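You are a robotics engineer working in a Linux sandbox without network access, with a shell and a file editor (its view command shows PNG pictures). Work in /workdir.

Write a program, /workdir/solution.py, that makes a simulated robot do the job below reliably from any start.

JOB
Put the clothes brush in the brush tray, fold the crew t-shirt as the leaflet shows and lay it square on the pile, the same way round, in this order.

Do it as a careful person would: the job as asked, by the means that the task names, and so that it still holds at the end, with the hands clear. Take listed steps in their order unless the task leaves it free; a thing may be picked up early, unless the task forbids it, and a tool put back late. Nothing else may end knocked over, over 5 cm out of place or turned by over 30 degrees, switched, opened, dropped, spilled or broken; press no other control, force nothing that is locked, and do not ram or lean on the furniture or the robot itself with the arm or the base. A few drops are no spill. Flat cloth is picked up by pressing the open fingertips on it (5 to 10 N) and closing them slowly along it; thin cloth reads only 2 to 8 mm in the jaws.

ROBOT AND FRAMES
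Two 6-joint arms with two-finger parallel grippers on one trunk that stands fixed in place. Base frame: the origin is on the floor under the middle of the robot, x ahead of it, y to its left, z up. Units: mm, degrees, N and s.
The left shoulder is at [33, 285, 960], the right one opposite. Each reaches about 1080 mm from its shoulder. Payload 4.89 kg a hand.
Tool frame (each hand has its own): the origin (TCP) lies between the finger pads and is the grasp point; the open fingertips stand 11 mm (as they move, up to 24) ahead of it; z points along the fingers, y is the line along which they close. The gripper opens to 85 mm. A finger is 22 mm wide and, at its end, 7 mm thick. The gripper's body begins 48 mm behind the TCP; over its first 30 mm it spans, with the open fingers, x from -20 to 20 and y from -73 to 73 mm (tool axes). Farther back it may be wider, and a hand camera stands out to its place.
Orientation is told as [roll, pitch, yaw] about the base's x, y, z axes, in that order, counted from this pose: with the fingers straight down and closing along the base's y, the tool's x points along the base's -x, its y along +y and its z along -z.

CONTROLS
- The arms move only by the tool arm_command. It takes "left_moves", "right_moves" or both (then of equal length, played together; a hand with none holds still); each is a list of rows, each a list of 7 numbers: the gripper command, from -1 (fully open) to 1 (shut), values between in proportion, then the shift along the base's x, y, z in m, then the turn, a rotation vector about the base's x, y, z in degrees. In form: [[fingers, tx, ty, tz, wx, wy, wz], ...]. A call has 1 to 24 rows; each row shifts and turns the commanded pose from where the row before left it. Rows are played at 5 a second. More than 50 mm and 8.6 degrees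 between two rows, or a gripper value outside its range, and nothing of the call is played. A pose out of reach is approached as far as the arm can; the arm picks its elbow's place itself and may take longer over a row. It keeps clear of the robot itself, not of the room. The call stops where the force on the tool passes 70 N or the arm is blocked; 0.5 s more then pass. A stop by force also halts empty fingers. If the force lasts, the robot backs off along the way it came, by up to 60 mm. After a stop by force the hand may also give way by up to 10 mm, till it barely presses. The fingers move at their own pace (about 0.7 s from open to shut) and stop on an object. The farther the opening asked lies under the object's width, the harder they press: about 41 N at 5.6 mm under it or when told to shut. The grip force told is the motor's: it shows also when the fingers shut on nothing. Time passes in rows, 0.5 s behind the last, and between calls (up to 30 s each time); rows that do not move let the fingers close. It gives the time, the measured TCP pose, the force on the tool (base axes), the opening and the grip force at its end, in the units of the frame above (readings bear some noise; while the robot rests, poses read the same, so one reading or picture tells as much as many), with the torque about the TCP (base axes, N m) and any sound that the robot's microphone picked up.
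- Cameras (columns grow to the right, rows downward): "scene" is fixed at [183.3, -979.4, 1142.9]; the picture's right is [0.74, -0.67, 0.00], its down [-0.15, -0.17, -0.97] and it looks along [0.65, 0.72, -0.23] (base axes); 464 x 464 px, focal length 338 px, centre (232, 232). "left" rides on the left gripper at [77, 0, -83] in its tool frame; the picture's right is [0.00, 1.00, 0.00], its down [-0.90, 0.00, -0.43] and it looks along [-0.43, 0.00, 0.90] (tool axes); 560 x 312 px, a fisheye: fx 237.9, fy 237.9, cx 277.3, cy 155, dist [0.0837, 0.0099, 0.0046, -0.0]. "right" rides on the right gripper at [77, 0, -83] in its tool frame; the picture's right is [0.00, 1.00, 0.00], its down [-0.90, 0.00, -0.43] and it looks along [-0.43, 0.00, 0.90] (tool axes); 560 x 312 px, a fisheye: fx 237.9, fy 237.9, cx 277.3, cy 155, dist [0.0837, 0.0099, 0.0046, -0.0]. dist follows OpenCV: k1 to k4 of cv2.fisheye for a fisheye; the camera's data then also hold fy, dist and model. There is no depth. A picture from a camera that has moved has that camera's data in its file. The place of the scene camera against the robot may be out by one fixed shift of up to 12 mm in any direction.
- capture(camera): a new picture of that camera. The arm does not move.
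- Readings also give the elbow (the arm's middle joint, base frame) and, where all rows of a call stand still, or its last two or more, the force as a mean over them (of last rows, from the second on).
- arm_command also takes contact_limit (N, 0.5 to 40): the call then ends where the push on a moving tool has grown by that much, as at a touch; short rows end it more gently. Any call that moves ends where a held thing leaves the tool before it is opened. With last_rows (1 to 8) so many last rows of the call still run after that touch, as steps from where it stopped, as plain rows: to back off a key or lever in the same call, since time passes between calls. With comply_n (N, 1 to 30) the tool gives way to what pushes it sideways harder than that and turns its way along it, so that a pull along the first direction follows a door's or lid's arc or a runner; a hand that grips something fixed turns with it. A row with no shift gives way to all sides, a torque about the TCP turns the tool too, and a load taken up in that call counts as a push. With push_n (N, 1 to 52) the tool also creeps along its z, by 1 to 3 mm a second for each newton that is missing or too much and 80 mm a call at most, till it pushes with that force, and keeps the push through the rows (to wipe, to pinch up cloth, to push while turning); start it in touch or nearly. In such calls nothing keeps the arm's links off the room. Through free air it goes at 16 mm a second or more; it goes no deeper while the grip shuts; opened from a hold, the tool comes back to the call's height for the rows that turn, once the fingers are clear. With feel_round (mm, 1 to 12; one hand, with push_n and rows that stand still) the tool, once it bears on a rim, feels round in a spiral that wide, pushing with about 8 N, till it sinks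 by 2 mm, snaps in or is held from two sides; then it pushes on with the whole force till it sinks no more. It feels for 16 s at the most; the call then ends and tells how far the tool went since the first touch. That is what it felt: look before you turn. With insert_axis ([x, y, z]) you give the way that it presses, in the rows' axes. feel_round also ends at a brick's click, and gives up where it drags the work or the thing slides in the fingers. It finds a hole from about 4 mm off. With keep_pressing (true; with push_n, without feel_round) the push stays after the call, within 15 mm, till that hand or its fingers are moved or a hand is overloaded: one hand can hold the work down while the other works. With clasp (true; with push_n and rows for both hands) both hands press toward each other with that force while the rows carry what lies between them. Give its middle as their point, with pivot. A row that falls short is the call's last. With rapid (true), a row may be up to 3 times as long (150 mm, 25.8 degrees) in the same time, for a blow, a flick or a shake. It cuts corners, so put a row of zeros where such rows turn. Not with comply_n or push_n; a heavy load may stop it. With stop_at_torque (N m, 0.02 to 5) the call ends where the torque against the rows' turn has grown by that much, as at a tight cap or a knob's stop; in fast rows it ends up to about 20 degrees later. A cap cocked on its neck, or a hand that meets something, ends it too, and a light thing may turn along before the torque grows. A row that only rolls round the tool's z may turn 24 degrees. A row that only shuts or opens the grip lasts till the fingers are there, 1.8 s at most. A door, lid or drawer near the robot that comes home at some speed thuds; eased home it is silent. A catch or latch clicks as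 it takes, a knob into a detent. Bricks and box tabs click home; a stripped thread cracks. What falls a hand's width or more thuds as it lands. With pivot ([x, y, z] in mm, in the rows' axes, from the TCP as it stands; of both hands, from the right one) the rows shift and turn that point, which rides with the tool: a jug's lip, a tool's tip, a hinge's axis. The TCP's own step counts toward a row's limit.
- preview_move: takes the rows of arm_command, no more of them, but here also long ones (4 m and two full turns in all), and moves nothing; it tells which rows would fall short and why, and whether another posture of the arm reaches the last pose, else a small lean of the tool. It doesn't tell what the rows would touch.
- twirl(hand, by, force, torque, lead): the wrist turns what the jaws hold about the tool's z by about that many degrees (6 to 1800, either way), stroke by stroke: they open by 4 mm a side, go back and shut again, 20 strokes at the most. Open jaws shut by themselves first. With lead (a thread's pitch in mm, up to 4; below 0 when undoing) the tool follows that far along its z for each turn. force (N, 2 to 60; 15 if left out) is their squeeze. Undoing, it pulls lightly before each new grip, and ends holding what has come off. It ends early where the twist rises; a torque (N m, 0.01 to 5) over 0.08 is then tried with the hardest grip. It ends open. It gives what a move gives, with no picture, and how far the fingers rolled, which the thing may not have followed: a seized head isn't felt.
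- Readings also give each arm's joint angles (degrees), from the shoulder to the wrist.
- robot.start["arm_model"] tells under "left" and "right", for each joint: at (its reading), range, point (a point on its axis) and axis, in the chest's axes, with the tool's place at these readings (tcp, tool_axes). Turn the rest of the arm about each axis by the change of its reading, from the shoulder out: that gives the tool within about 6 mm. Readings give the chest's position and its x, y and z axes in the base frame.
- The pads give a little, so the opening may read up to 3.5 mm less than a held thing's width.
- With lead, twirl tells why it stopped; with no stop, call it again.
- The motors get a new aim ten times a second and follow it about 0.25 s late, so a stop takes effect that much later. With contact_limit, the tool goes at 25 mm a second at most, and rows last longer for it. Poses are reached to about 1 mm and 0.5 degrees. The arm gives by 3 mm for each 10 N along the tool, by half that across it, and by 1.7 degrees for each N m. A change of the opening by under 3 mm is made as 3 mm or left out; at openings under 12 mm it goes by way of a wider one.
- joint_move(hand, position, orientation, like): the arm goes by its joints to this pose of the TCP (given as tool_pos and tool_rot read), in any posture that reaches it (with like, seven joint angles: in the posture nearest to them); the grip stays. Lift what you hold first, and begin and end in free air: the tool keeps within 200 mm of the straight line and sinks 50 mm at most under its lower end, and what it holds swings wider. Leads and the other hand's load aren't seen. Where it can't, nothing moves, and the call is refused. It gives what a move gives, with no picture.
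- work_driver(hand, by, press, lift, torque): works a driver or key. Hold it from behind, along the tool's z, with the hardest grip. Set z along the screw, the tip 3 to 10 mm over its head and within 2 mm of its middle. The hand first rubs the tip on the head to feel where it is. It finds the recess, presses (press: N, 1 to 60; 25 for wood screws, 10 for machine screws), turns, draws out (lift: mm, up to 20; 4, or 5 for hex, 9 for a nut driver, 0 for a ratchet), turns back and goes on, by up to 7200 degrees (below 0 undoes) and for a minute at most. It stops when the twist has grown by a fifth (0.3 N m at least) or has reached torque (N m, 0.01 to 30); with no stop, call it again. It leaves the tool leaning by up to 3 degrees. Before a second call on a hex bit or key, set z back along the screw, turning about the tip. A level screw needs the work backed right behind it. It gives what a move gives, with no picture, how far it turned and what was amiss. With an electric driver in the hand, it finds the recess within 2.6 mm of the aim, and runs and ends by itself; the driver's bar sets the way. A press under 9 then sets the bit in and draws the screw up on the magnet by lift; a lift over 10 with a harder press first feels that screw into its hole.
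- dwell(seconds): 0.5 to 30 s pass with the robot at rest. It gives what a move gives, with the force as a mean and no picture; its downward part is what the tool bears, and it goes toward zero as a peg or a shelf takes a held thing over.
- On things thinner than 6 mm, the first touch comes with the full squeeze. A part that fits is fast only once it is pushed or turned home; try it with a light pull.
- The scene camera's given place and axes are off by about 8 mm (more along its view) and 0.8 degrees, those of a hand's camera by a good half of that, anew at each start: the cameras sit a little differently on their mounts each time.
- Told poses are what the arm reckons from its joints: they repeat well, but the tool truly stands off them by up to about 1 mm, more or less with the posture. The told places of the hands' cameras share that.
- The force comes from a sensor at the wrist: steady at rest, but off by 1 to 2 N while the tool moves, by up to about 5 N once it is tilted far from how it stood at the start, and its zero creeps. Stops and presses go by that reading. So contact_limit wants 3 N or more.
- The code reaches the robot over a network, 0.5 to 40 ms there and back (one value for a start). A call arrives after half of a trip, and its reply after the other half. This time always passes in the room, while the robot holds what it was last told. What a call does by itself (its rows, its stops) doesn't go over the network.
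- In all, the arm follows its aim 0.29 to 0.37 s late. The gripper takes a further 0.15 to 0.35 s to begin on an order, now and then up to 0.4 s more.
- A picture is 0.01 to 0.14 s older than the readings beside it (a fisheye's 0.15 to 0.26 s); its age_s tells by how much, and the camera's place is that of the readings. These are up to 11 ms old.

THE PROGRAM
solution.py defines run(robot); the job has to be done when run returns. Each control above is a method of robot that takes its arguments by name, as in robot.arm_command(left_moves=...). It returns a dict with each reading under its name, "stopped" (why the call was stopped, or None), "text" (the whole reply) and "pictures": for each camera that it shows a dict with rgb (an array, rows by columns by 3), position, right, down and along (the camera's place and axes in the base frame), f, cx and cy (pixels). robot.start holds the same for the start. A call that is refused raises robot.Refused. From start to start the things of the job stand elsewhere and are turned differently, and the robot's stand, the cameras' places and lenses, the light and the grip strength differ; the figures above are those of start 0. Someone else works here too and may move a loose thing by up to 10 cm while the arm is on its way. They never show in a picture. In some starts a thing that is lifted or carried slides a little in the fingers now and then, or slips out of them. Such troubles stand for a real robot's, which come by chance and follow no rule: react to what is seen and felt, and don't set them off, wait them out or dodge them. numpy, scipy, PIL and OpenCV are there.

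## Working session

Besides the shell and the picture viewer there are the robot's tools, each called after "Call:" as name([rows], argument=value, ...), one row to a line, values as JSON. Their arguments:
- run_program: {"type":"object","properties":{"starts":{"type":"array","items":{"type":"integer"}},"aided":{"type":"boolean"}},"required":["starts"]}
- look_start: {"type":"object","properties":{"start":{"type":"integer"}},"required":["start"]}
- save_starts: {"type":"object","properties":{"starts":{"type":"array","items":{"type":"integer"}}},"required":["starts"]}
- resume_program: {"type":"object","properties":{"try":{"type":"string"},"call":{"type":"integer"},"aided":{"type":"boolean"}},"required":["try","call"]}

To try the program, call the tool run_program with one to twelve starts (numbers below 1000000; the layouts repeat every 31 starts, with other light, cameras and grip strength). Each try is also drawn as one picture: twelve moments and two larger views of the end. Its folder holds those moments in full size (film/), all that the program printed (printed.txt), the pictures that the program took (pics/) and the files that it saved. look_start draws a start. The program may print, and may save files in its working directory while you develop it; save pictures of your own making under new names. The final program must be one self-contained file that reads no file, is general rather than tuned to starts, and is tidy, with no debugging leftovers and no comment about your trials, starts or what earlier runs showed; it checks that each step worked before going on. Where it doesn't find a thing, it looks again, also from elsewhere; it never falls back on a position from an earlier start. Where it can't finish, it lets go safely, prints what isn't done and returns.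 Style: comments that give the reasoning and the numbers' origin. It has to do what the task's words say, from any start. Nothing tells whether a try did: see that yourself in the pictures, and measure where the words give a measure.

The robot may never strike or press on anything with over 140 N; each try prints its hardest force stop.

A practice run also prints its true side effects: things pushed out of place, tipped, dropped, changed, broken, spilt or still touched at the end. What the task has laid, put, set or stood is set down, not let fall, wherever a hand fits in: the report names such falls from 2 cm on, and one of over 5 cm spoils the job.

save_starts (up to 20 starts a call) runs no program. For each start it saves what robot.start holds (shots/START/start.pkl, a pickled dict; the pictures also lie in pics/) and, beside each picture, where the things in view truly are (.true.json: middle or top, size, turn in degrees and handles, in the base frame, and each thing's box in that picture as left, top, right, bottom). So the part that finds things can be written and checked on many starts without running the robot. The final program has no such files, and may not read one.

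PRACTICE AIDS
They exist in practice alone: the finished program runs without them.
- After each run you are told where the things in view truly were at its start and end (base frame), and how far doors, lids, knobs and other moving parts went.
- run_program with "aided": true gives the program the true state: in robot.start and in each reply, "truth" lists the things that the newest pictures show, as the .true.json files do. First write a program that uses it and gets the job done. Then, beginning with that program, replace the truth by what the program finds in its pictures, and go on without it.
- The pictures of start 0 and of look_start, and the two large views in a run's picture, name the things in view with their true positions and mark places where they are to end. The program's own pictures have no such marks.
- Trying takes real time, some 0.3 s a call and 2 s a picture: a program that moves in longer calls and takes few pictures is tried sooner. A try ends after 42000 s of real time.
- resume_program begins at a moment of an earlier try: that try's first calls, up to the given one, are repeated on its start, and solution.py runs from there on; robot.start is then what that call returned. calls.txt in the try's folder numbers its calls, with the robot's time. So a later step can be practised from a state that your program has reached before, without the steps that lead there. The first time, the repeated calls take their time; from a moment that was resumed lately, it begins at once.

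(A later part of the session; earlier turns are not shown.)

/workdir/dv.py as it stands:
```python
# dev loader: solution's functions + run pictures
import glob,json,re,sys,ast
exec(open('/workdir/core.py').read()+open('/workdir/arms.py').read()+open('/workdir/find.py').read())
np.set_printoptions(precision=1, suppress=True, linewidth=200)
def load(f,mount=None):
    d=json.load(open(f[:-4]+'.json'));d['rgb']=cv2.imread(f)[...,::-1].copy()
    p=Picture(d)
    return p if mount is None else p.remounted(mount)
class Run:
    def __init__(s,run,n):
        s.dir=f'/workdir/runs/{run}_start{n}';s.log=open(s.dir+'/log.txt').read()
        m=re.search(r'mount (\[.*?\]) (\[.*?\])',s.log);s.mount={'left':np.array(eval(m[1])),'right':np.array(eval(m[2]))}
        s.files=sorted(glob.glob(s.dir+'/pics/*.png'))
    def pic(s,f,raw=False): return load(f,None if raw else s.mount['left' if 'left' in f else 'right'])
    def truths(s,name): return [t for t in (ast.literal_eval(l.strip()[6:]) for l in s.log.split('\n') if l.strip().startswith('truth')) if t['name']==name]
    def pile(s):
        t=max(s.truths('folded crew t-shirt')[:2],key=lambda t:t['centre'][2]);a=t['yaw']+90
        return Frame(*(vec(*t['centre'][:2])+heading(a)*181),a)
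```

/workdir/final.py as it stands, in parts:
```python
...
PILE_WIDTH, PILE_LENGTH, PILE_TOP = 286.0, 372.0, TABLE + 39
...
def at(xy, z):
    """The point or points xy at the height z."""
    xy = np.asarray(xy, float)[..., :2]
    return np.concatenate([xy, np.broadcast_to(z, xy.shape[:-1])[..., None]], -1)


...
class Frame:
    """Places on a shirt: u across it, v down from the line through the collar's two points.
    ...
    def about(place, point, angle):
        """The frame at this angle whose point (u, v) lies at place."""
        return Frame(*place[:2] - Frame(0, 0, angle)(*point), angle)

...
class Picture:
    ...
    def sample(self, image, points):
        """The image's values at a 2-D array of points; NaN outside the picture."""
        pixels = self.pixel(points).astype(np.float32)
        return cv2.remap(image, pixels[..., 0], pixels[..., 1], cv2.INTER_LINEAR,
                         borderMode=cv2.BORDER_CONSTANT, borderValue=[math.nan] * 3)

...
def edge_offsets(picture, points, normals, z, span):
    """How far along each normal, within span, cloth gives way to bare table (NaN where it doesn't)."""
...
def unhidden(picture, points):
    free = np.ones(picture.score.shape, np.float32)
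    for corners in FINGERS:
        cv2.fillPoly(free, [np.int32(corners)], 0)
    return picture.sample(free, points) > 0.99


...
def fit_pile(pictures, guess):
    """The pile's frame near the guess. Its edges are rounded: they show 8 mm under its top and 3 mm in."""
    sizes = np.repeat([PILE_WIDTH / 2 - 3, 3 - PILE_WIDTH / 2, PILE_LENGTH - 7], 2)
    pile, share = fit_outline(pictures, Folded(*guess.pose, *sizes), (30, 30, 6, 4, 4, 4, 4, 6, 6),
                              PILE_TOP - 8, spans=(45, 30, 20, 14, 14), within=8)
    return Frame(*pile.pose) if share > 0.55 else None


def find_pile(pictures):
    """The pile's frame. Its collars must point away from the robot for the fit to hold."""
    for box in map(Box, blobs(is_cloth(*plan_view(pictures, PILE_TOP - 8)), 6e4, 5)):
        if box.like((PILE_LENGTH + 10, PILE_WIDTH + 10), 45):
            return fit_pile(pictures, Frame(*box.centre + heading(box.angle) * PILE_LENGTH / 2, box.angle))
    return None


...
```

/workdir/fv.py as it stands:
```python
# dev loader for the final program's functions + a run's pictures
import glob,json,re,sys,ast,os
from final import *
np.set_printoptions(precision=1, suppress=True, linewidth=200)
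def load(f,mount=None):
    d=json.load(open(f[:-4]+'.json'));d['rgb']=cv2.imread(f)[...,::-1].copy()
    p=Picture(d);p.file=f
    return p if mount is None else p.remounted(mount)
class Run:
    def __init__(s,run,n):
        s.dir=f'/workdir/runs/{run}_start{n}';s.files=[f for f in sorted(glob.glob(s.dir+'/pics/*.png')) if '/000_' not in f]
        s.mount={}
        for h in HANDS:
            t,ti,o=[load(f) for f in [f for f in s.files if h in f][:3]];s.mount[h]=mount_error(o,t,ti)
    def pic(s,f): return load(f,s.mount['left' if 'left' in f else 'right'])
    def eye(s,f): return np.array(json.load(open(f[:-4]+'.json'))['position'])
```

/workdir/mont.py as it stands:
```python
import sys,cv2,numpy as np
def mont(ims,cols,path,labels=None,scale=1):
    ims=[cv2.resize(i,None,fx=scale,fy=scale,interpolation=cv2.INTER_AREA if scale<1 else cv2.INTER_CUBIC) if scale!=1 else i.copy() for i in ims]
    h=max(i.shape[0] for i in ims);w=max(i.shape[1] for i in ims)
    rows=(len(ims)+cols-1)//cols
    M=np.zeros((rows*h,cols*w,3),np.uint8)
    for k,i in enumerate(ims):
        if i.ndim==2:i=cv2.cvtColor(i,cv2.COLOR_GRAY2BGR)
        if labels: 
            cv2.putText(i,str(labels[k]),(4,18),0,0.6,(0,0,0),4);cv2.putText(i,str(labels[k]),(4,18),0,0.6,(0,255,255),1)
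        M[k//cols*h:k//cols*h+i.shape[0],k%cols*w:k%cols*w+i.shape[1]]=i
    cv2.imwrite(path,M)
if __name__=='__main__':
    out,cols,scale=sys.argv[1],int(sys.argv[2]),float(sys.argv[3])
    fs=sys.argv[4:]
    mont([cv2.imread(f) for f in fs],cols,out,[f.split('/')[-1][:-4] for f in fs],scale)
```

Call:
run_program(starts=[2018,2020,2021,2022,2024,2026,2028,2032,2035,2040,2042,2043])

```text
start 2018: the program ran to its end; ended at 300 s after 195 calls; force stops 0; side effects: none; picture: runs/027_start2018/film.png
truly, at the start (base frame, mm): clothes brush middle [850.0, -380.0, 796.0], turned -81.0 degrees; crew tray top [694.0, 403.0, 744.0], turned -16.0 degrees; orange crew t-shirt middle [845.0, 115.0, 749.0], its own corners (two of the hem, then the upper outer ends) [[927.0, 14.0, 775.0], [772.0, 181.0, 765.0], [892.0, -200.0, 741.0], [832.0, 467.0, 741.0]], the middle of its top edge [1032.0, 158.0, 742.0], 50% lying open; brush tray middle [694.0, 403.0, 751.0], turned -16.0 degrees
truly, at the end (base frame, mm): clothes brush middle [695.0, 397.0, 760.0], turned 167.0 degrees; crew tray top [693.0, 403.0, 744.0], turned -16.0 degrees; orange crew t-shirt middle [840.0, -395.0, 792.0], its own corners (two of the hem, then the upper outer ends) [[984.0, -294.0, 785.0], [975.0, -503.0, 784.0], [910.0, -394.0, 794.0], [937.0, -391.0, 786.0]], the middle of its top edge [1028.0, -393.0, 781.0], 31% lying open; brush tray middle [693.0, 403.0, 751.0], turned -16.0 degrees
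Folded: 301 mm wide at the collar, 300 at the crease, 356 long.
Laid: -1 mm across, -3 mm along and -1.5 degrees off the pile.
Done.

start 2020: the program ran to its end; ended at 313 s after 203 calls; force stops 0; side effects: none; picture: runs/027_start2020/film.png
truly, at the start (base frame, mm): clothes brush middle [846.0, -402.0, 796.0], turned -69.0 degrees; crew tray top [697.0, 404.0, 744.0], turned -22.0 degrees; orange crew t-shirt middle [845.0, 115.0, 749.0], its own corners (two of the hem, then the upper outer ends) [[927.0, 14.0, 775.0], [772.0, 181.0, 765.0], [892.0, -200.0, 741.0], [832.0, 467.0, 741.0]], the middle of its top edge [1032.0, 158.0, 742.0], 50% lying open; brush tray middle [697.0, 404.0, 751.0], turned -22.0 degrees; folded crew t-shirt middle [859.0, -412.0, 769.0], turned -80.0 degrees; folded crew t-shirt middle [861.0, -400.0, 749.0], turned -82.0 degrees
truly, at the end (base frame, mm): clothes brush middle [695.0, 394.0, 760.0], turned 159.0 degrees; crew tray top [699.0, 406.0, 744.0], turned -22.0 degrees; orange crew t-shirt middle [835.0, -416.0, 790.0], its own corners (two of the hem, then the upper outer ends) [[967.0, -332.0, 788.0], [1004.0, -483.0, 790.0], [890.0, -386.0, 785.0], [925.0, -425.0, 796.0]], the middle of its top edge [1016.0, -375.0, 781.0], 31% lying open; brush tray middle [699.0, 406.0, 751.0], turned -22.0 degrees
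Folded: 295 mm wide at the collar, 308 at the crease, 355 long.
Laid: -8 mm across, 0 mm along and -0.5 degrees off the pile.
Done.

start 2021: the program ran to its end; ended at 320 s after 205 calls; force stops 0; side effects: none; picture: runs/027_start2021/film.png
truly, at the start (base frame, mm): clothes brush middle [890.0, -364.0, 796.0], turned -67.0 degrees; crew tray top [753.0, 386.0, 744.0], turned -7.0 degrees; orange crew t-shirt middle [895.0, 165.0, 749.0], its own corners (two of the hem, then the upper outer ends) [[977.0, 64.0, 775.0], [822.0, 231.0, 765.0], [942.0, -150.0, 741.0], [882.0, 517.0, 741.0]], the middle of its top edge [1082.0, 208.0, 742.0], 50% lying open; brush tray middle [753.0, 386.0, 751.0], turned -7.0 degrees
truly, at the end (base frame, mm): clothes brush middle [749.0, 367.0, 760.0], turned 173.0 degrees; crew tray top [754.0, 385.0, 744.0], turned -7.0 degrees; orange crew t-shirt middle [877.0, -382.0, 793.0], its own corners (two of the hem, then the upper outer ends) [[971.0, -272.0, 782.0], [1038.0, -464.0, 784.0], [944.0, -343.0, 801.0], [974.0, -379.0, 795.0]], the middle of its top edge [1064.0, -347.0, 781.0], 31% lying open; brush tray middle [754.0, 385.0, 751.0], turned -7.0 degrees
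Folded: 284 mm wide at the collar, 301 at the crease, 364 long.
Laid: -10 mm across, -8 mm along and -3.0 degrees off the pile.
Done.

start 2022: the program ran to its end; ended at 305 s after 199 calls; force stops 0; side effects: none; picture: runs/027_start2022/film.png
truly, at the start (base frame, mm): clothes brush middle [830.0, -501.0, 796.0], turned -73.0 degrees; crew tray top [720.0, 348.0, 744.0], turned 1.0 degrees; orange crew t-shirt middle [845.0, 15.0, 749.0], its own corners (two of the hem, then the upper outer ends) [[927.0, -86.0, 775.0], [772.0, 81.0, 765.0], [892.0, -300.0, 741.0], [832.0, 367.0, 741.0]], the middle of its top edge [1032.0, 58.0, 742.0], 50% lying open; brush tray middle [720.0, 348.0, 751.0], turned 1.0 degrees; folded crew t-shirt middle [842.0, -512.0, 769.0], turned -83.0 degrees; folded crew t-shirt middle [845.0, -501.0, 749.0], turned -86.0 degrees
truly, at the end (base frame, mm): clothes brush middle [716.0, 342.0, 760.0], turned -178.0 degrees; crew tray top [715.0, 354.0, 744.0], turned 1.0 degrees; orange crew t-shirt middle [815.0, -511.0, 792.0], its own corners (two of the hem, then the upper outer ends) [[924.0, -408.0, 785.0], [969.0, -616.0, 793.0], [878.0, -510.0, 785.0], [903.0, -499.0, 784.0]], the middle of its top edge [998.0, -473.0, 781.0], 31% lying open; brush tray middle [715.0, 354.0, 751.0], turned 1.0 degrees
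Folded: 302 mm wide at the collar, 301 at the crease, 353 long.
Laid: -8 mm across, 0 mm along and 0.5 degrees off the pile.
Done.

start 2024: the program ran to its end; ended at 295 s after 194 calls; force stops 0; side effects: none; picture: runs/027_start2024/film.png
truly, at the start (base frame, mm): clothes brush middle [833.0, -436.0, 796.0], turned -76.0 degrees; crew tray top [684.0, 375.0, 744.0], turned 11.0 degrees; orange crew t-shirt middle [845.0, 65.0, 749.0], its own corners (two of the hem, then the upper outer ends) [[927.0, -36.0, 775.0], [772.0, 131.0, 765.0], [892.0, -250.0, 741.0], [832.0, 417.0, 741.0]], the middle of its top edge [1032.0, 108.0, 742.0], 50% lying open; brush tray middle [684.0, 375.0, 751.0], turned 11.0 degrees; folded crew t-shirt middle [844.0, -448.0, 769.0], turned -87.0 degrees; folded crew t-shirt middle [848.0, -441.0, 749.0], turned -90.0 degrees
truly, at the end (base frame, mm): clothes brush middle [688.0, 366.0, 760.0], turned -168.0 degrees; crew tray top [684.0, 375.0, 744.0], turned 11.0 degrees; orange crew t-shirt middle [823.0, -447.0, 792.0], its own corners (two of the hem, then the upper outer ends) [[958.0, -378.0, 789.0], [972.0, -535.0, 785.0], [893.0, -440.0, 786.0], [918.0, -432.0, 799.0]], the middle of its top edge [1005.0, -423.0, 781.0], 31% lying open; brush tray middle [684.0, 375.0, 751.0], turned 11.0 degrees
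Folded: 295 mm wide at the collar, 303 at the crease, 356 long.
Laid: -13 mm across, -0 mm along and 0.0 degrees off the pile.
Done.

start 2026: the program ran to its end; ended at 317 s after 210 calls; force stops 0; side effects: none; picture: runs/027_start2026/film.png
truly, at the start (base frame, mm): clothes brush middle [845.0, -322.0, 796.0], turned -64.0 degrees; crew tray top [680.0, 484.0, 744.0], turned -3.0 degrees; orange crew t-shirt middle [845.0, 215.0, 749.0], its own corners (two of the hem, then the upper outer ends) [[927.0, 114.0, 775.0], [772.0, 281.0, 765.0], [892.0, -100.0, 741.0], [833.0, 567.0, 741.0]], the middle of its top edge [1032.0, 258.0, 742.0], 50% lying open; folded crew t-shirt middle [859.0, -331.0, 769.0], turned -75.0 degrees; folded crew t-shirt middle [860.0, -324.0, 749.0], turned -77.0 degrees; brush tray middle [680.0, 484.0, 751.0], turned -3.0 degrees
truly, at the end (base frame, mm): clothes brush middle [679.0, 472.0, 760.0], turned 180.0 degrees; crew tray top [679.0, 486.0, 744.0], turned -3.0 degrees; orange crew t-shirt middle [839.0, -342.0, 793.0], its own corners (two of the hem, then the upper outer ends) [[943.0, -246.0, 784.0], [992.0, -384.0, 792.0], [913.0, -311.0, 784.0], [940.0, -339.0, 792.0]], the middle of its top edge [1021.0, -290.0, 781.0], 30% lying open; brush tray middle [679.0, 486.0, 751.0], turned -3.0 degrees; tile leaflet middle [650.0, -932.0, 873.0], turned 0.0 degrees
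Folded: 287 mm wide at the collar, 291 at the crease, 356 long.
Laid: 2 mm across, -6 mm along and -2.0 degrees off the pile.
Done.

start 2028: the program ran to its end; ended at 301 s after 195 calls; force stops 0; side effects: none; picture: runs/027_start2028/film.png
truly, at the start (base frame, mm): clothes brush middle [910.0, -349.0, 796.0], turned -76.0 degrees; crew tray top [736.0, 390.0, 744.0], turned -1.0 degrees; orange crew t-shirt middle [895.0, 165.0, 749.0], its own corners (two of the hem, then the upper outer ends) [[977.0, 64.0, 775.0], [822.0, 231.0, 765.0], [942.0, -150.0, 741.0], [882.0, 517.0, 741.0]], the middle of its top edge [1082.0, 208.0, 742.0], 50% lying open; brush tray middle [736.0, 390.0, 751.0], turned -1.0 degrees
truly, at the end (base frame, mm): clothes brush middle [735.0, 385.0, 760.0], turned -179.0 degrees; crew tray top [734.0, 394.0, 744.0], turned 0.0 degrees; orange crew t-shirt middle [898.0, -373.0, 791.0], its own corners (two of the hem, then the upper outer ends) [[1019.0, -253.0, 787.0], [1053.0, -462.0, 788.0], [956.0, -369.0, 784.0], [1000.0, -360.0, 786.0]], the middle of its top edge [1088.0, -369.0, 781.0], 32% lying open; brush tray middle [734.0, 394.0, 751.0], turned 0.0 degrees
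Folded: 303 mm wide at the collar, 308 at the crease, 358 long.
Laid: -5 mm across, -2 mm along and -2.0 degrees off the pile.
Done.

start 2032: the program ran to its end; ended at 294 s after 195 calls; force stops 0; side effects: none; picture: runs/027_start2032/film.png
truly, at the start (base frame, mm): clothes brush middle [825.0, -364.0, 796.0], turned -77.0 degrees; crew tray top [724.0, 458.0, 744.0], turned -3.0 degrees; orange crew t-shirt middle [845.0, 165.0, 749.0], its own corners (two of the hem, then the upper outer ends) [[927.0, 64.0, 775.0], [772.0, 231.0, 765.0], [892.0, -150.0, 741.0], [832.0, 517.0, 741.0]], the middle of its top edge [1032.0, 208.0, 742.0], 50% lying open; brush tray middle [724.0, 458.0, 751.0], turned -3.0 degrees
truly, at the end (base frame, mm): clothes brush middle [726.0, 443.0, 760.0], turned 178.0 degrees; crew tray top [724.0, 459.0, 744.0], turned -3.0 degrees; orange crew t-shirt middle [815.0, -382.0, 791.0], its own corners (two of the hem, then the upper outer ends) [[959.0, -277.0, 785.0], [951.0, -495.0, 786.0], [868.0, -355.0, 802.0], [920.0, -367.0, 789.0]], the middle of its top edge [1004.0, -385.0, 781.0], 31% lying open; brush tray middle [724.0, 459.0, 751.0], turned -3.0 degrees
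Folded: 295 mm wide at the collar, 301 at the crease, 358 long.
Laid: 0 mm across, -3 mm along and -5.0 degrees off the pile.
Done.

start 2035: the program ran to its end; ended at 293 s after 194 calls; force stops 0; side effects: none; picture: runs/027_start2035/film.png
truly, at the start (base frame, mm): clothes brush middle [830.0, -426.0, 796.0], turned -81.0 degrees; crew tray top [705.0, 331.0, 744.0], turned 7.0 degrees; orange crew t-shirt middle [845.0, 65.0, 749.0], its own corners (two of the hem, then the upper outer ends) [[927.0, -36.0, 775.0], [772.0, 131.0, 765.0], [892.0, -250.0, 741.0], [832.0, 417.0, 741.0]], the middle of its top edge [1032.0, 108.0, 742.0], 50% lying open; brush tray middle [705.0, 331.0, 751.0], turned 7.0 degrees
truly, at the end (base frame, mm): clothes brush middle [711.0, 327.0, 760.0], turned -172.0 degrees; crew tray top [708.0, 332.0, 744.0], turned 7.0 degrees; orange crew t-shirt middle [822.0, -438.0, 792.0], its own corners (two of the hem, then the upper outer ends) [[967.0, -325.0, 790.0], [960.0, -520.0, 787.0], [904.0, -451.0, 799.0], [914.0, -467.0, 803.0]], the middle of its top edge [1008.0, -445.0, 781.0], 30% lying open; brush tray middle [708.0, 332.0, 751.0], turned 7.0 degrees
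Folded: 299 mm wide at the collar, 298 at the crease, 356 long.
Laid: 3 mm across, -6 mm along and -2.0 degrees off the pile.
Done.

start 2040: the program ran to its end; ended at 304 s after 192 calls; force stops 0; side effects: none; picture: runs/027_start2040/film.png
truly, at the start (base frame, mm): clothes brush middle [842.0, -514.0, 796.0], turned -90.0 degrees; crew tray top [689.0, 236.0, 744.0], turned 5.0 degrees; orange crew t-shirt middle [845.0, 15.0, 749.0], its own corners (two of the hem, then the upper outer ends) [[927.0, -86.0, 775.0], [772.0, 81.0, 765.0], [892.0, -300.0, 741.0], [832.0, 367.0, 741.0]], the middle of its top edge [1032.0, 58.0, 742.0], 50% lying open; folded crew t-shirt middle [851.0, -528.0, 769.0], turned -101.0 degrees; folded crew t-shirt middle [855.0, -524.0, 749.0], turned -103.0 degrees; brush tray middle [689.0, 236.0, 751.0], turned 5.0 degrees
truly, at the end (base frame, mm): clothes brush middle [695.0, 228.0, 760.0], turned -175.0 degrees; crew tray top [692.0, 236.0, 744.0], turned 5.0 degrees; orange crew t-shirt middle [825.0, -522.0, 793.0], its own corners (two of the hem, then the upper outer ends) [[979.0, -462.0, 783.0], [927.0, -644.0, 783.0], [884.0, -514.0, 787.0], [918.0, -545.0, 790.0]], the middle of its top edge [1011.0, -564.0, 781.0], 32% lying open
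Folded: 295 mm wide at the collar, 303 at the crease, 364 long.
Laid: 0 mm across, -6 mm along and -4.0 degrees off the pile.
Done.

start 2042: the program ran to its end; ended at 313 s after 207 calls; force stops 0; side effects: none; picture: runs/027_start2042/film.png
truly, at the start (base frame, mm): clothes brush middle [882.0, -360.0, 796.0], turned -85.0 degrees; crew tray top [720.0, 358.0, 744.0], turned 3.0 degrees; orange crew t-shirt middle [895.0, 165.0, 749.0], its own corners (two of the hem, then the upper outer ends) [[977.0, 64.0, 775.0], [822.0, 231.0, 765.0], [942.0, -150.0, 741.0], [882.0, 517.0, 741.0]], the middle of its top edge [1082.0, 208.0, 742.0], 50% lying open; brush tray middle [720.0, 358.0, 751.0], turned 3.0 degrees
truly, at the end (base frame, mm): clothes brush middle [725.0, 353.0, 760.0], turned -175.0 degrees; crew tray top [721.0, 363.0, 744.0], turned 4.0 degrees; orange crew t-shirt middle [860.0, -368.0, 794.0], its own corners (two of the hem, then the upper outer ends) [[1020.0, -271.0, 790.0], [964.0, -481.0, 780.0], [925.0, -372.0, 784.0], [957.0, -393.0, 785.0]], the middle of its top edge [1047.0, -402.0, 781.0], 31% lying open; brush tray middle [721.0, 363.0, 751.0], turned 4.0 degrees
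Folded: 304 mm wide at the collar, 301 at the crease, 361 long.
Laid: 1 mm across, -6 mm along and -2.5 degrees off the pile.
Done.

start 2043: the program ran to its end; ended at 304 s after 196 calls; force stops 0; side effects: none; picture: runs/027_start2043/film.png
truly, at the start (base frame, mm): clothes brush middle [828.0, -461.0, 796.0], turned -69.0 degrees; crew tray top [679.0, 234.0, 744.0], turned -2.0 degrees; orange crew t-shirt middle [845.0, 65.0, 749.0], its own corners (two of the hem, then the upper outer ends) [[927.0, -36.0, 775.0], [772.0, 131.0, 765.0], [892.0, -249.0, 741.0], [832.0, 418.0, 741.0]], the middle of its top edge [1032.0, 109.0, 742.0], 50% lying open; folded crew t-shirt middle [841.0, -471.0, 769.0], turned -79.0 degrees; folded crew t-shirt middle [843.0, -459.0, 749.0], turned -82.0 degrees; brush tray middle [679.0, 234.0, 751.0], turned -2.0 degrees
truly, at the end (base frame, mm): clothes brush middle [684.0, 224.0, 760.0], turned 179.0 degrees; crew tray top [683.0, 232.0, 744.0], turned -2.0 degrees; orange crew t-shirt middle [820.0, -481.0, 792.0], its own corners (two of the hem, then the upper outer ends) [[942.0, -357.0, 784.0], [965.0, -535.0, 787.0], [876.0, -455.0, 792.0], [916.0, -512.0, 808.0]], the middle of its top edge [1006.0, -450.0, 781.0], 29% lying open
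Folded: 287 mm wide at the collar, 292 at the crease, 361 long.
Laid: -0 mm across, -4 mm along and -2.0 degrees off the pile.
Done.
```

```bash
cd /workdir; cat lay2.py; cat fin.py; cat hm2.py; ls runs/027_start2018 runs/027_start2018/film
```

```text
# lay2.py RUN out first|last starts... : top view of the laid shirt with the pile's true outline
from fin import *
def pile_of(R,final):
    L=R.log;sec=L[L.index('== bring_pile'):L.index('== turn_over')]
    T=[ast.literal_eval(l.strip()[6:]) for l in sec.split('\n') if l.strip().startswith('truth') and 'folded' in l][-2:]
    t=max(T,key=lambda t:t['centre'][2]);a=t['yaw']+90
    return Frame(*(vec(*t['centre'][:2])+heading(a)*181),a)
if __name__=='__main__':
    run,out,what=sys.argv[1:4];ims=[]
    for s in sys.argv[4:]:
        R=Run(run,s);fs=[f for f in R.files if f.endswith('right.png') and abs(meta(f)['position'][2]-1230)<6]
        sec=R.log[R.log.index('== return_pile'):] if '== return_pile' in R.log else '';n=sec.count('fit_stack')
        if what=='first': fr=pile_of(R,0);f=fs[-1-n]
        else:
            m=re.findall(r'pile \[(.*?)\] (\S+) home',sec)[-1];fr=Frame.about(vec(*map(float,m[0].split())),(0,181),float(m[1]));f=fs[-1]
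        im,px=ortho([R.pic(f)],fr,792);cv2.rectangle(im,px(-143,-5),px(143,367),(0,255,0),1);ims.append(im)
    mont(ims,5,out,sys.argv[4:])
# fin.py RUN out what starts... ; what: lay (top view after lay-down with the pile's outline), hem
import sys,glob,json,re
from dv import *
from mont import mont
def ortho(pics,fr,z,u0=-215,u1=215,v0=-70,v1=440,mm=1.15):
    u,v=np.meshgrid(np.arange(u0,u1,mm),np.arange(v0,v1,mm));P=at(fr(u,v),z)
    out=np.zeros(P.shape,np.uint8);best=np.full(u.shape,1e9)
    for p in pics:
        d=np.linalg.norm(P-p.eye,axis=-1)+1e4*~unhidden(p,P);m=d<best
        im=np.nan_to_num(p.sample(p.data['rgb'].astype(np.float32),P));out[m]=np.clip(im,0,255)[m];best[m]=d[m]
    out=out[...,::-1].copy()
    return out,lambda a,b:(int((a-u0)/mm),int((b-v0)/mm))
def lastpile(R):
    t=max(R.truths('folded crew t-shirt')[-2:],key=lambda t:t['centre'][2]);a=t['yaw']+90
    return Frame(*(vec(*t['centre'][:2])+heading(a)*181),a)
def meta(f): return json.load(open(f[:-4]+'.json'))
if __name__=='__main__':
    run,out,what=sys.argv[1:4];ims=[];lab=[]
    for s in sys.argv[4:]:
        R=Run(run,s)
        if what=='lay':
            fs=[f for f in R.files if f.endswith('right.png') and abs(meta(f)['position'][2]-1230)<6]
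            fr=lastpile(R);im,px=ortho([R.pic(fs[int(sys.argv[0] and -1)])],fr,790)
            cv2.rectangle(im,px(-143,-5),px(143,367),(0,255,0),1)
        else:
            sec=R.log[R.log.index('== fold_hem'):];p=[float(x) for x in re.search(r'FIT\s+\[(.*?)\]',sec)[1].split()]
            prs=[(a,b) for a,b,c in zip(R.files,R.files[1:],R.files[2:]) if a.endswith('left.png') and b.endswith('right.png') and c.endswith('scene.png') and meta(a)['position'][2]>1270]
            im,px=ortho([R.pic(f) for f in prs[{'hem':3,'strip':2}[what]]],Frame(*p[:3]),755,*(() if what=='hem' else (-215,215,-90,680,1.5)))
            if what=='hem': cv2.rectangle(im,px(-143,0),px(143,365),(0,255,0),1)
        ims.append(im);lab.append(s)
    mont(ims,5,out,lab)
# hm2.py RUN out which starts... ; which = 0 first inspection, 1 second
from hm import *
from lay2 import pile_of
run,out=sys.argv[1:3];ims=[];lab=[]
for s in sys.argv[3:]:
    s,_,k=s.partition(':');k=int(k or 0)
    R=Run(run,s);fs=[f for f in R.files if f.endswith('right.png') and abs(meta(f)['position'][2]-1060)<20 and abs(meta(f)['along'][1])>0.1][-8:]
    n=R.log.count('inspected');fs=fs[-4*n:][4*k:4*k+4]
    H,u,v=sweep([R.pic(f) for f in fs],pile_of(R,0))
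    m=(abs(u)<125)&(v>50)&(v<345);h=H[m]-779
    print(s,k,'pct 10,50,90,98,100',np.percentile(h,[10,50,90,98,100]))
    ims.append(paint(H,u,v,779));lab.append(s+':'+str(k))
mont(ims,5,out,lab)
runs/027_start2018:
calls.txt
film
film.png
pics
printed.txt
solution.py

runs/027_start2018/film:
00_0s.png
01_18s.png
02_37s.png
03_62s.png
04_83s.png
05_101s.png
06_123s.png
07_147s.png
08_173s.png
09_218s.png
10_260s.png
11_300s.png
```

View /workdir/runs/027_start2018/film.png

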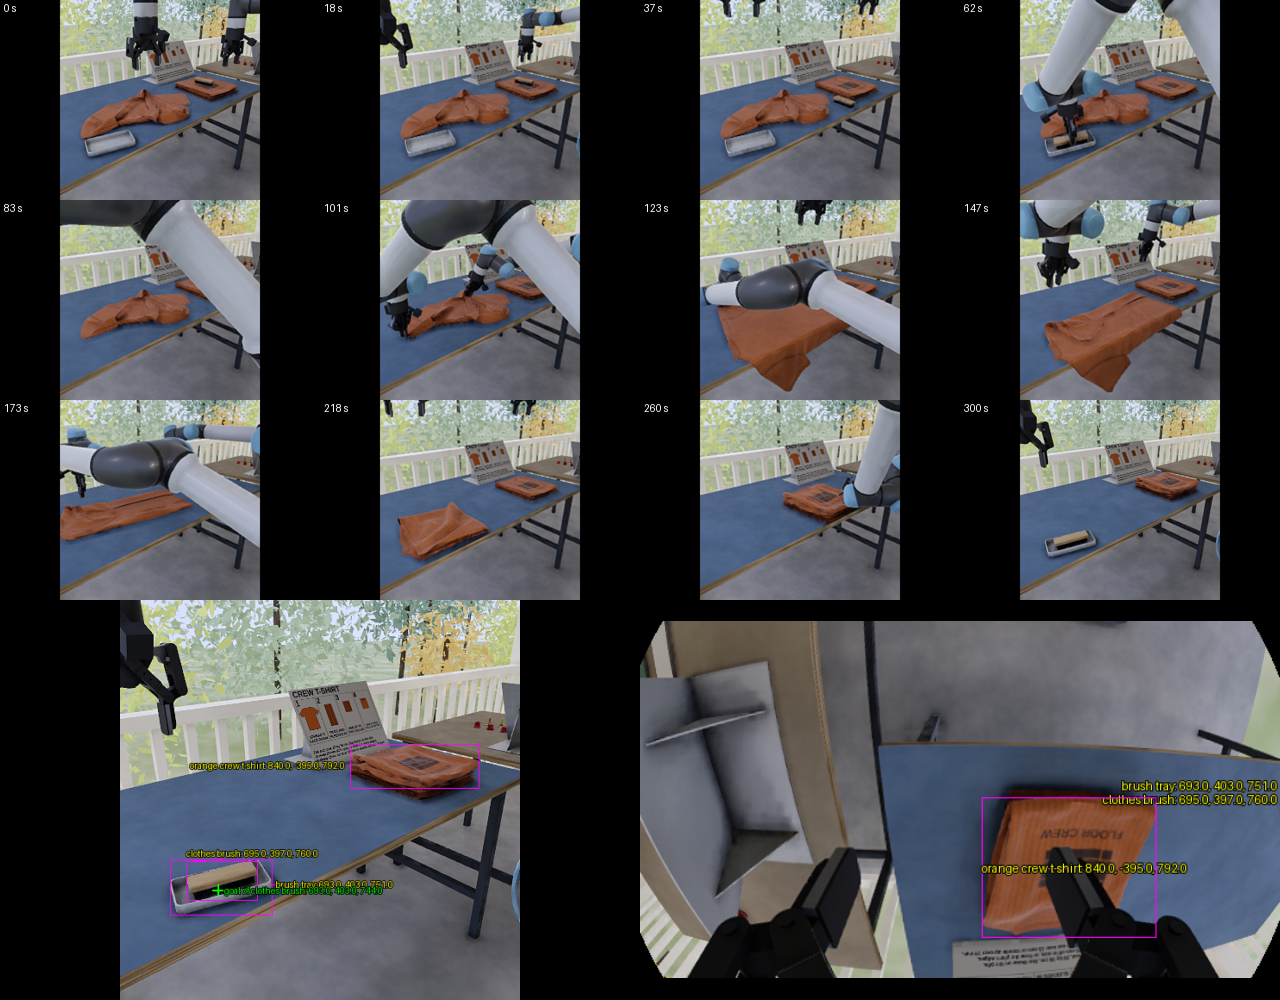

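```bash
cd /workdir; cat mont.py; cat > ev.py <<'EOF'
# ev.py RUN out starts... : laid shirt seen from above, with the pile's outline (green), and its silhouette's measures
from fv import *
from mont import mont
def ortho(pics,fr,z,u0=-215,u1=215,v0=-70,v1=440,mm=1.15):
    u,v=np.meshgrid(np.arange(u0,u1,mm),np.arange(v0,v1,mm));P=at(fr(u,v),z)
    out=np.zeros(P.shape,np.uint8);best=np.full(u.shape,1e9)
    for p in pics:
        d=np.linalg.norm(P-p.eye,axis=-1)+1e4*~unhidden(p,P);m=d<best
        im=np.nan_to_num(p.sample(p.data['rgb'].astype(np.float32),P));out[m]=np.clip(im,0,255)[m];best[m]=d[m]
    return out[...,::-1].copy(),lambda a,b:(int((a-u0)/mm),int((b-v0)/mm))
def pile_views(R):
    """(pile frame, picture before laying, picture after laying, last picture)"""
    hs=[f for f in R.files if 'scene' not in f]
    k=max(i for i,f in enumerate(hs) if 'left' in f and R.eye(f)[2]<900)   # the crease's rim picture
    view=lambda f:'right' in f and abs(R.eye(f)[2]-1229)<20
    before=[f for f in hs[:k] if view(f)][-1];after=[f for f in hs[k:] if view(f)]
    P=R.pic(before);e=P.eye
    pile=fit_pile([P],find_pile([P]) or Frame.about(e[:2],(0,250),5))
    return pile,before,after[0],after[-1]
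if __name__=='__main__':
    run,out=sys.argv[1:3];ims=[]
    for s in sys.argv[3:]:
        R=Run(run,s);pile,b,a,l=pile_views(R);P=R.pic(a)
        im,px=ortho([P],pile,790);cv2.rectangle(im,px(-143,-5),px(143,367),(0,255,0),1);ims.append(im)
        vs=np.arange(50,350,10.);us=np.arange(-120,121,10.);z=PILE_TOP+6;n=len(vs)
        L=-143-edge_offsets(P,pile(-143+0*vs,vs),np.tile(-pile.across,(n,1)),z,50);Rr=143+edge_offsets(P,pile(143+0*vs,vs),np.tile(pile.across,(n,1)),z,50)
        print(s,'left',np.nanmin(L).round(),'right',np.nanmax(Rr).round(),'L',L[::4].round(),'R',Rr[::4].round())
    mont(ims,4,out,sys.argv[3:])
EOF
python ev.py 027 /tmp/e.png 2018 2020 2021 2022 2024 2026 2028 2032 2035 2040 2042 2043
```

```text
import sys,cv2,numpy as np
def mont(ims,cols,path,labels=None,scale=1):
    ims=[cv2.resize(i,None,fx=scale,fy=scale,interpolation=cv2.INTER_AREA if scale<1 else cv2.INTER_CUBIC) if scale!=1 else i.copy() for i in ims]
    h=max(i.shape[0] for i in ims);w=max(i.shape[1] for i in ims)
    rows=(len(ims)+cols-1)//cols
    M=np.zeros((rows*h,cols*w,3),np.uint8)
    for k,i in enumerate(ims):
        if i.ndim==2:i=cv2.cvtColor(i,cv2.COLOR_GRAY2BGR)
        if labels: 
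            cv2.putText(i,str(labels[k]),(4,18),0,0.6,(0,0,0),4);cv2.putText(i,str(labels[k]),(4,18),0,0.6,(0,255,255),1)
        M[k//cols*h:k//cols*h+i.shape[0],k%cols*w:k%cols*w+i.shape[1]]=i
    cv2.imwrite(path,M)
if __name__=='__main__':
    out,cols,scale=sys.argv[1],int(sys.argv[2]),float(sys.argv[3])
    fs=sys.argv[4:]
    mont([cv2.imread(f) for f in fs],cols,out,[f.split('/')[-1][:-4] for f in fs],scale)
2018 left -163.0 right 165.0 L [-151. -154. -162. -160. -156. -153. -154. -154.] R [154. 165. 159. 155. 155. 154. 151. 145.]
2020 left -160.0 right 154.0 L [  nan -160. -157. -152. -153. -154. -154. -150.] R [148. 153. 153. 152. 150. 148. 146. 144.]
2021 left -158.0 right 149.0 L [  nan -156. -157. -153. -150. -152. -153.   nan] R [142. 149. 148. 146. 146. 145. 145. 142.]
2022 left -165.0 right 163.0 L [-144. -163. -165. -160. -158. -156. -158. -158.] R [139. 161. 160. 159. 157. 155. 153. 145.]
2024 left -161.0 right 156.0 L [-157. -161. -160. -160. -158. -158. -159. -159.] R [152. 156. 155. 151. 148. 147. 147. 146.]
2026 left -155.0 right 160.0 L [-153. -155. -151. -143. -144. -144. -142. -141.] R [156. 160. 157. 153. 150. 147. 142. 140.]
2028 left -164.0 right 161.0 L [-148. -154. -160. -161. -155. -156. -153.   nan] R [157. 160. 160. 159. 156. 153. 155. 156.]
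2032 left -156.0 right 158.0 L [-139. -146. -156. -154. -152. -150. -148. -147.] R [150. 152. 158. 156. 154. 154. 150. 145.]
2035 left -164.0 right 155.0 L [-156. -155. -164. -162. -160. -157. -150. -144.] R [153. 154. 154. 148. 145. 144. 145. 143.]
2040 left -155.0 right 161.0 L [-147. -152. -152. -155. -155. -153. -151. -151.] R [151. 159. 160. 156. 151. 149. 149. 147.]
2042 left -171.0 right 153.0 L [-146. -155. -171. -162. -157. -152. -150.   nan] R [147. 153. 151. 148. 147. 147. 150. 146.]
2043 left -148.0 right 152.0 L [-142. -145. -144. -146. -144. -142. -141. -140.] R [146. 152. 150. 147. 145. 145. 147. 147.]
```

View /tmp/e.png

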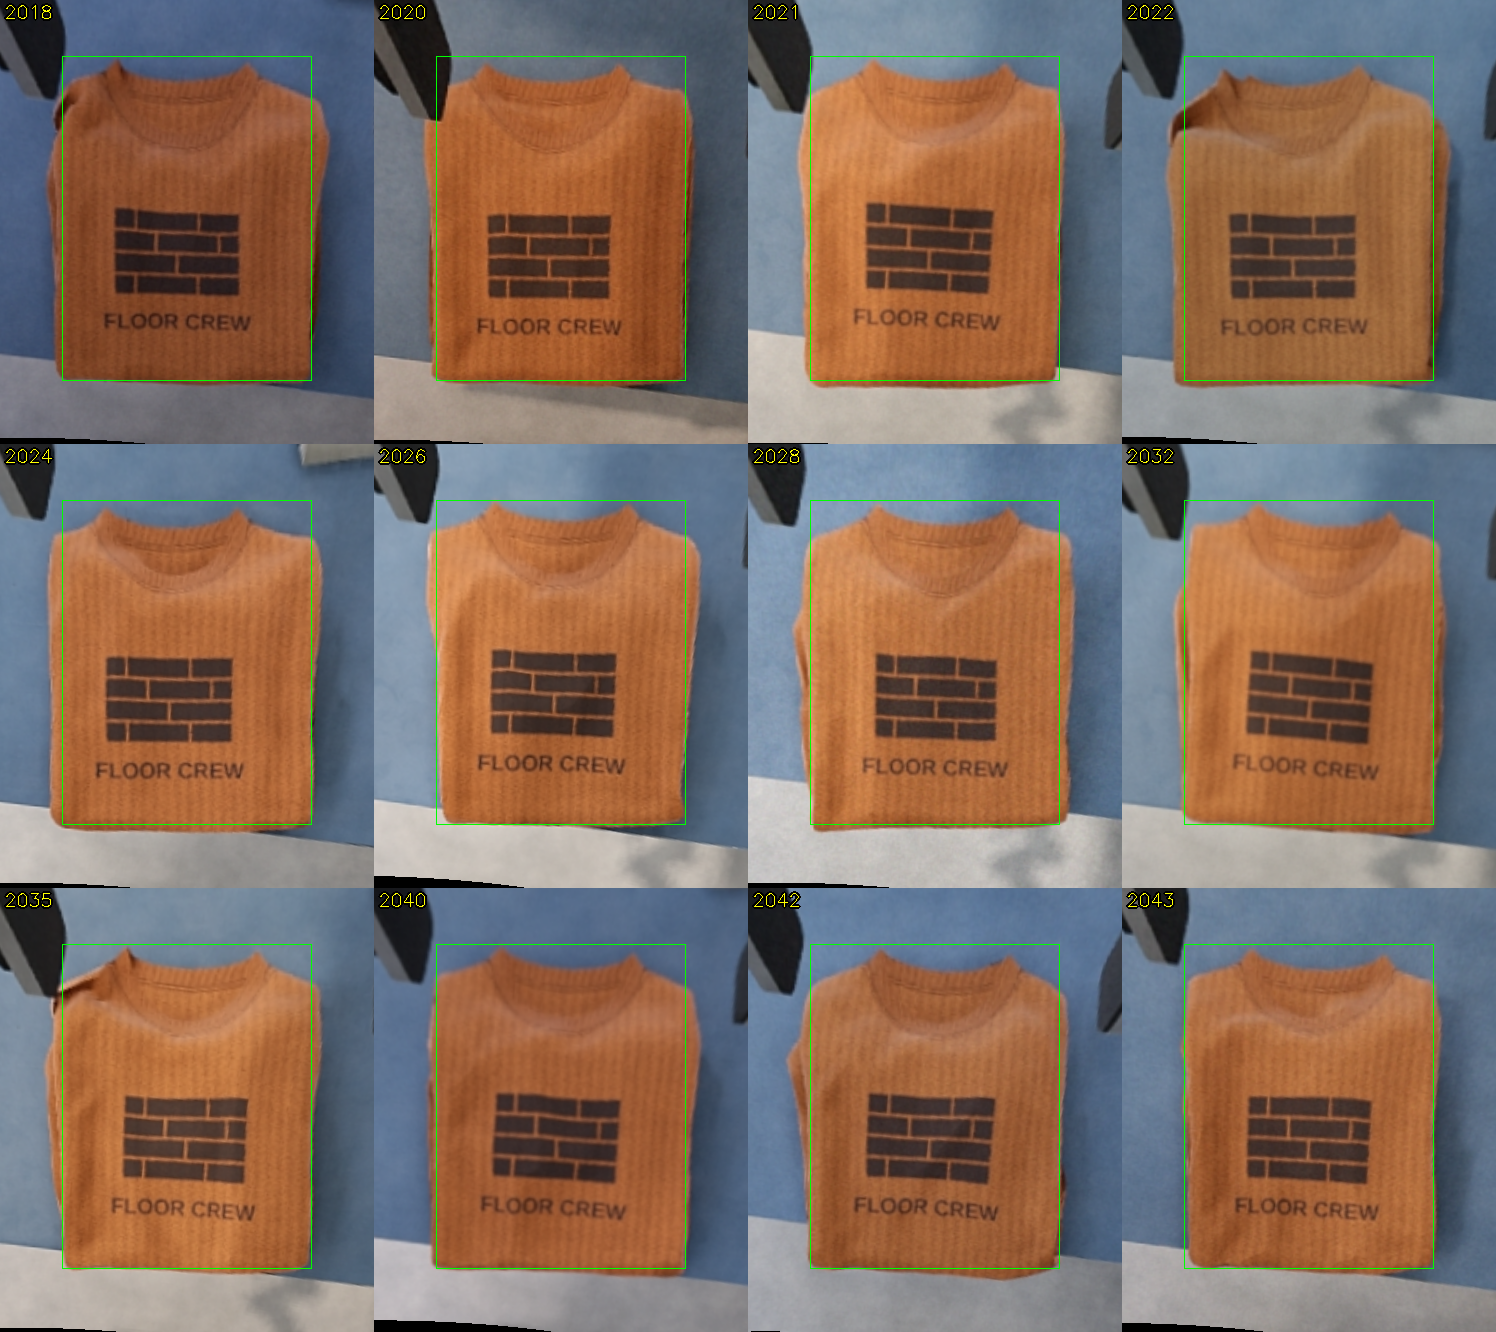

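```bash
cd /workdir; python ev.py 026 /tmp/e26.png 1209 1272 1312 1348 1366 1418 1444 1479 1500 1543 1558; python - <<'EOF'
from ev import *
ims=[];lab=[]
for s in (2018,2022,2035,2042):
    R=Run('027',s);pile,b,a,l=pile_views(R)
    im,px=ortho([R.pic(a)],pile,790,-190,60,-30,150,0.6);ims.append(im);lab.append(s)
    sc=cv2.imread(sorted(glob.glob(R.dir+'/film/*.png'))[-1]);print(sc.shape)
    f=cv2.imread(R.dir+'/film.png');ims.append(cv2.resize(f[715:815,345:485],None,fx=3,fy=3,interpolation=cv2.INTER_CUBIC));lab.append('')
mont(ims,4,'/tmp/z.png',lab)
EOF
```

```text
1209 left -165.0 right 149.0 L [-155. -165. -164. -160. -155. -152. -153. -150.] R [137. 144. 148. 149. 145. 145. 143. 145.]
1272 left -163.0 right 145.0 L [-147. -160. -163. -161. -158. -154. -151. -148.] R [143. 144. 143. 140. 139. 140. 139. 137.]
1312 left -160.0 right 146.0 L [-152. -157. -160. -157. -152. -148. -145.   nan] R [139. 143. 144. 145. 144. 144. 145. 144.]
1348 left -170.0 right 183.0 L [  nan -170. -163. -157. -155. -151. -147. -143.] R [163. 181. 173. 170. 165. 156. 143. 132.]
1366 left -168.0 right 143.0 L [-156. -166. -168. -161. -154. -149. -147. -138.] R [136. 142. 140. 137. 138. 138. 139. 138.]
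1418 left -170.0 right 142.0 L [-143. -164. -170. -163. -157. -152. -148.   nan] R [136. 137. 138. 137. 138. 139. 141. 141.]
1444 left -170.0 right 143.0 L [-153. -167. -169. -164. -158. -153. -152. -143.] R [134. 137. 139. 139. 139. 138. 143. 143.]
1479 left -165.0 right 144.0 L [-151. -163. -163. -156. -151. -149. -148. -146.] R [141. 144. 142. 141. 138. 136. 139. 139.]
1500 left -164.0 right 141.0 L [-154. -162. -163. -155. -149. -144. -142. -137.] R [135. 139. 138. 137. 135. 136. 138. 141.]
1543 left -162.0 right 154.0 L [-154. -158. -161. -161. -157. -151. -147. -144.] R [135. 154. 152. 152. 149. 151. 151. 150.]
1558 left -161.0 right 150.0 L [-143. -158. -160. -152. -151. -152. -151. -144.] R [145. 150. 149. 147. 145. 145. 143. 143.]
(400, 640, 3)
(400, 640, 3)
(400, 640, 3)
(400, 640, 3)
```

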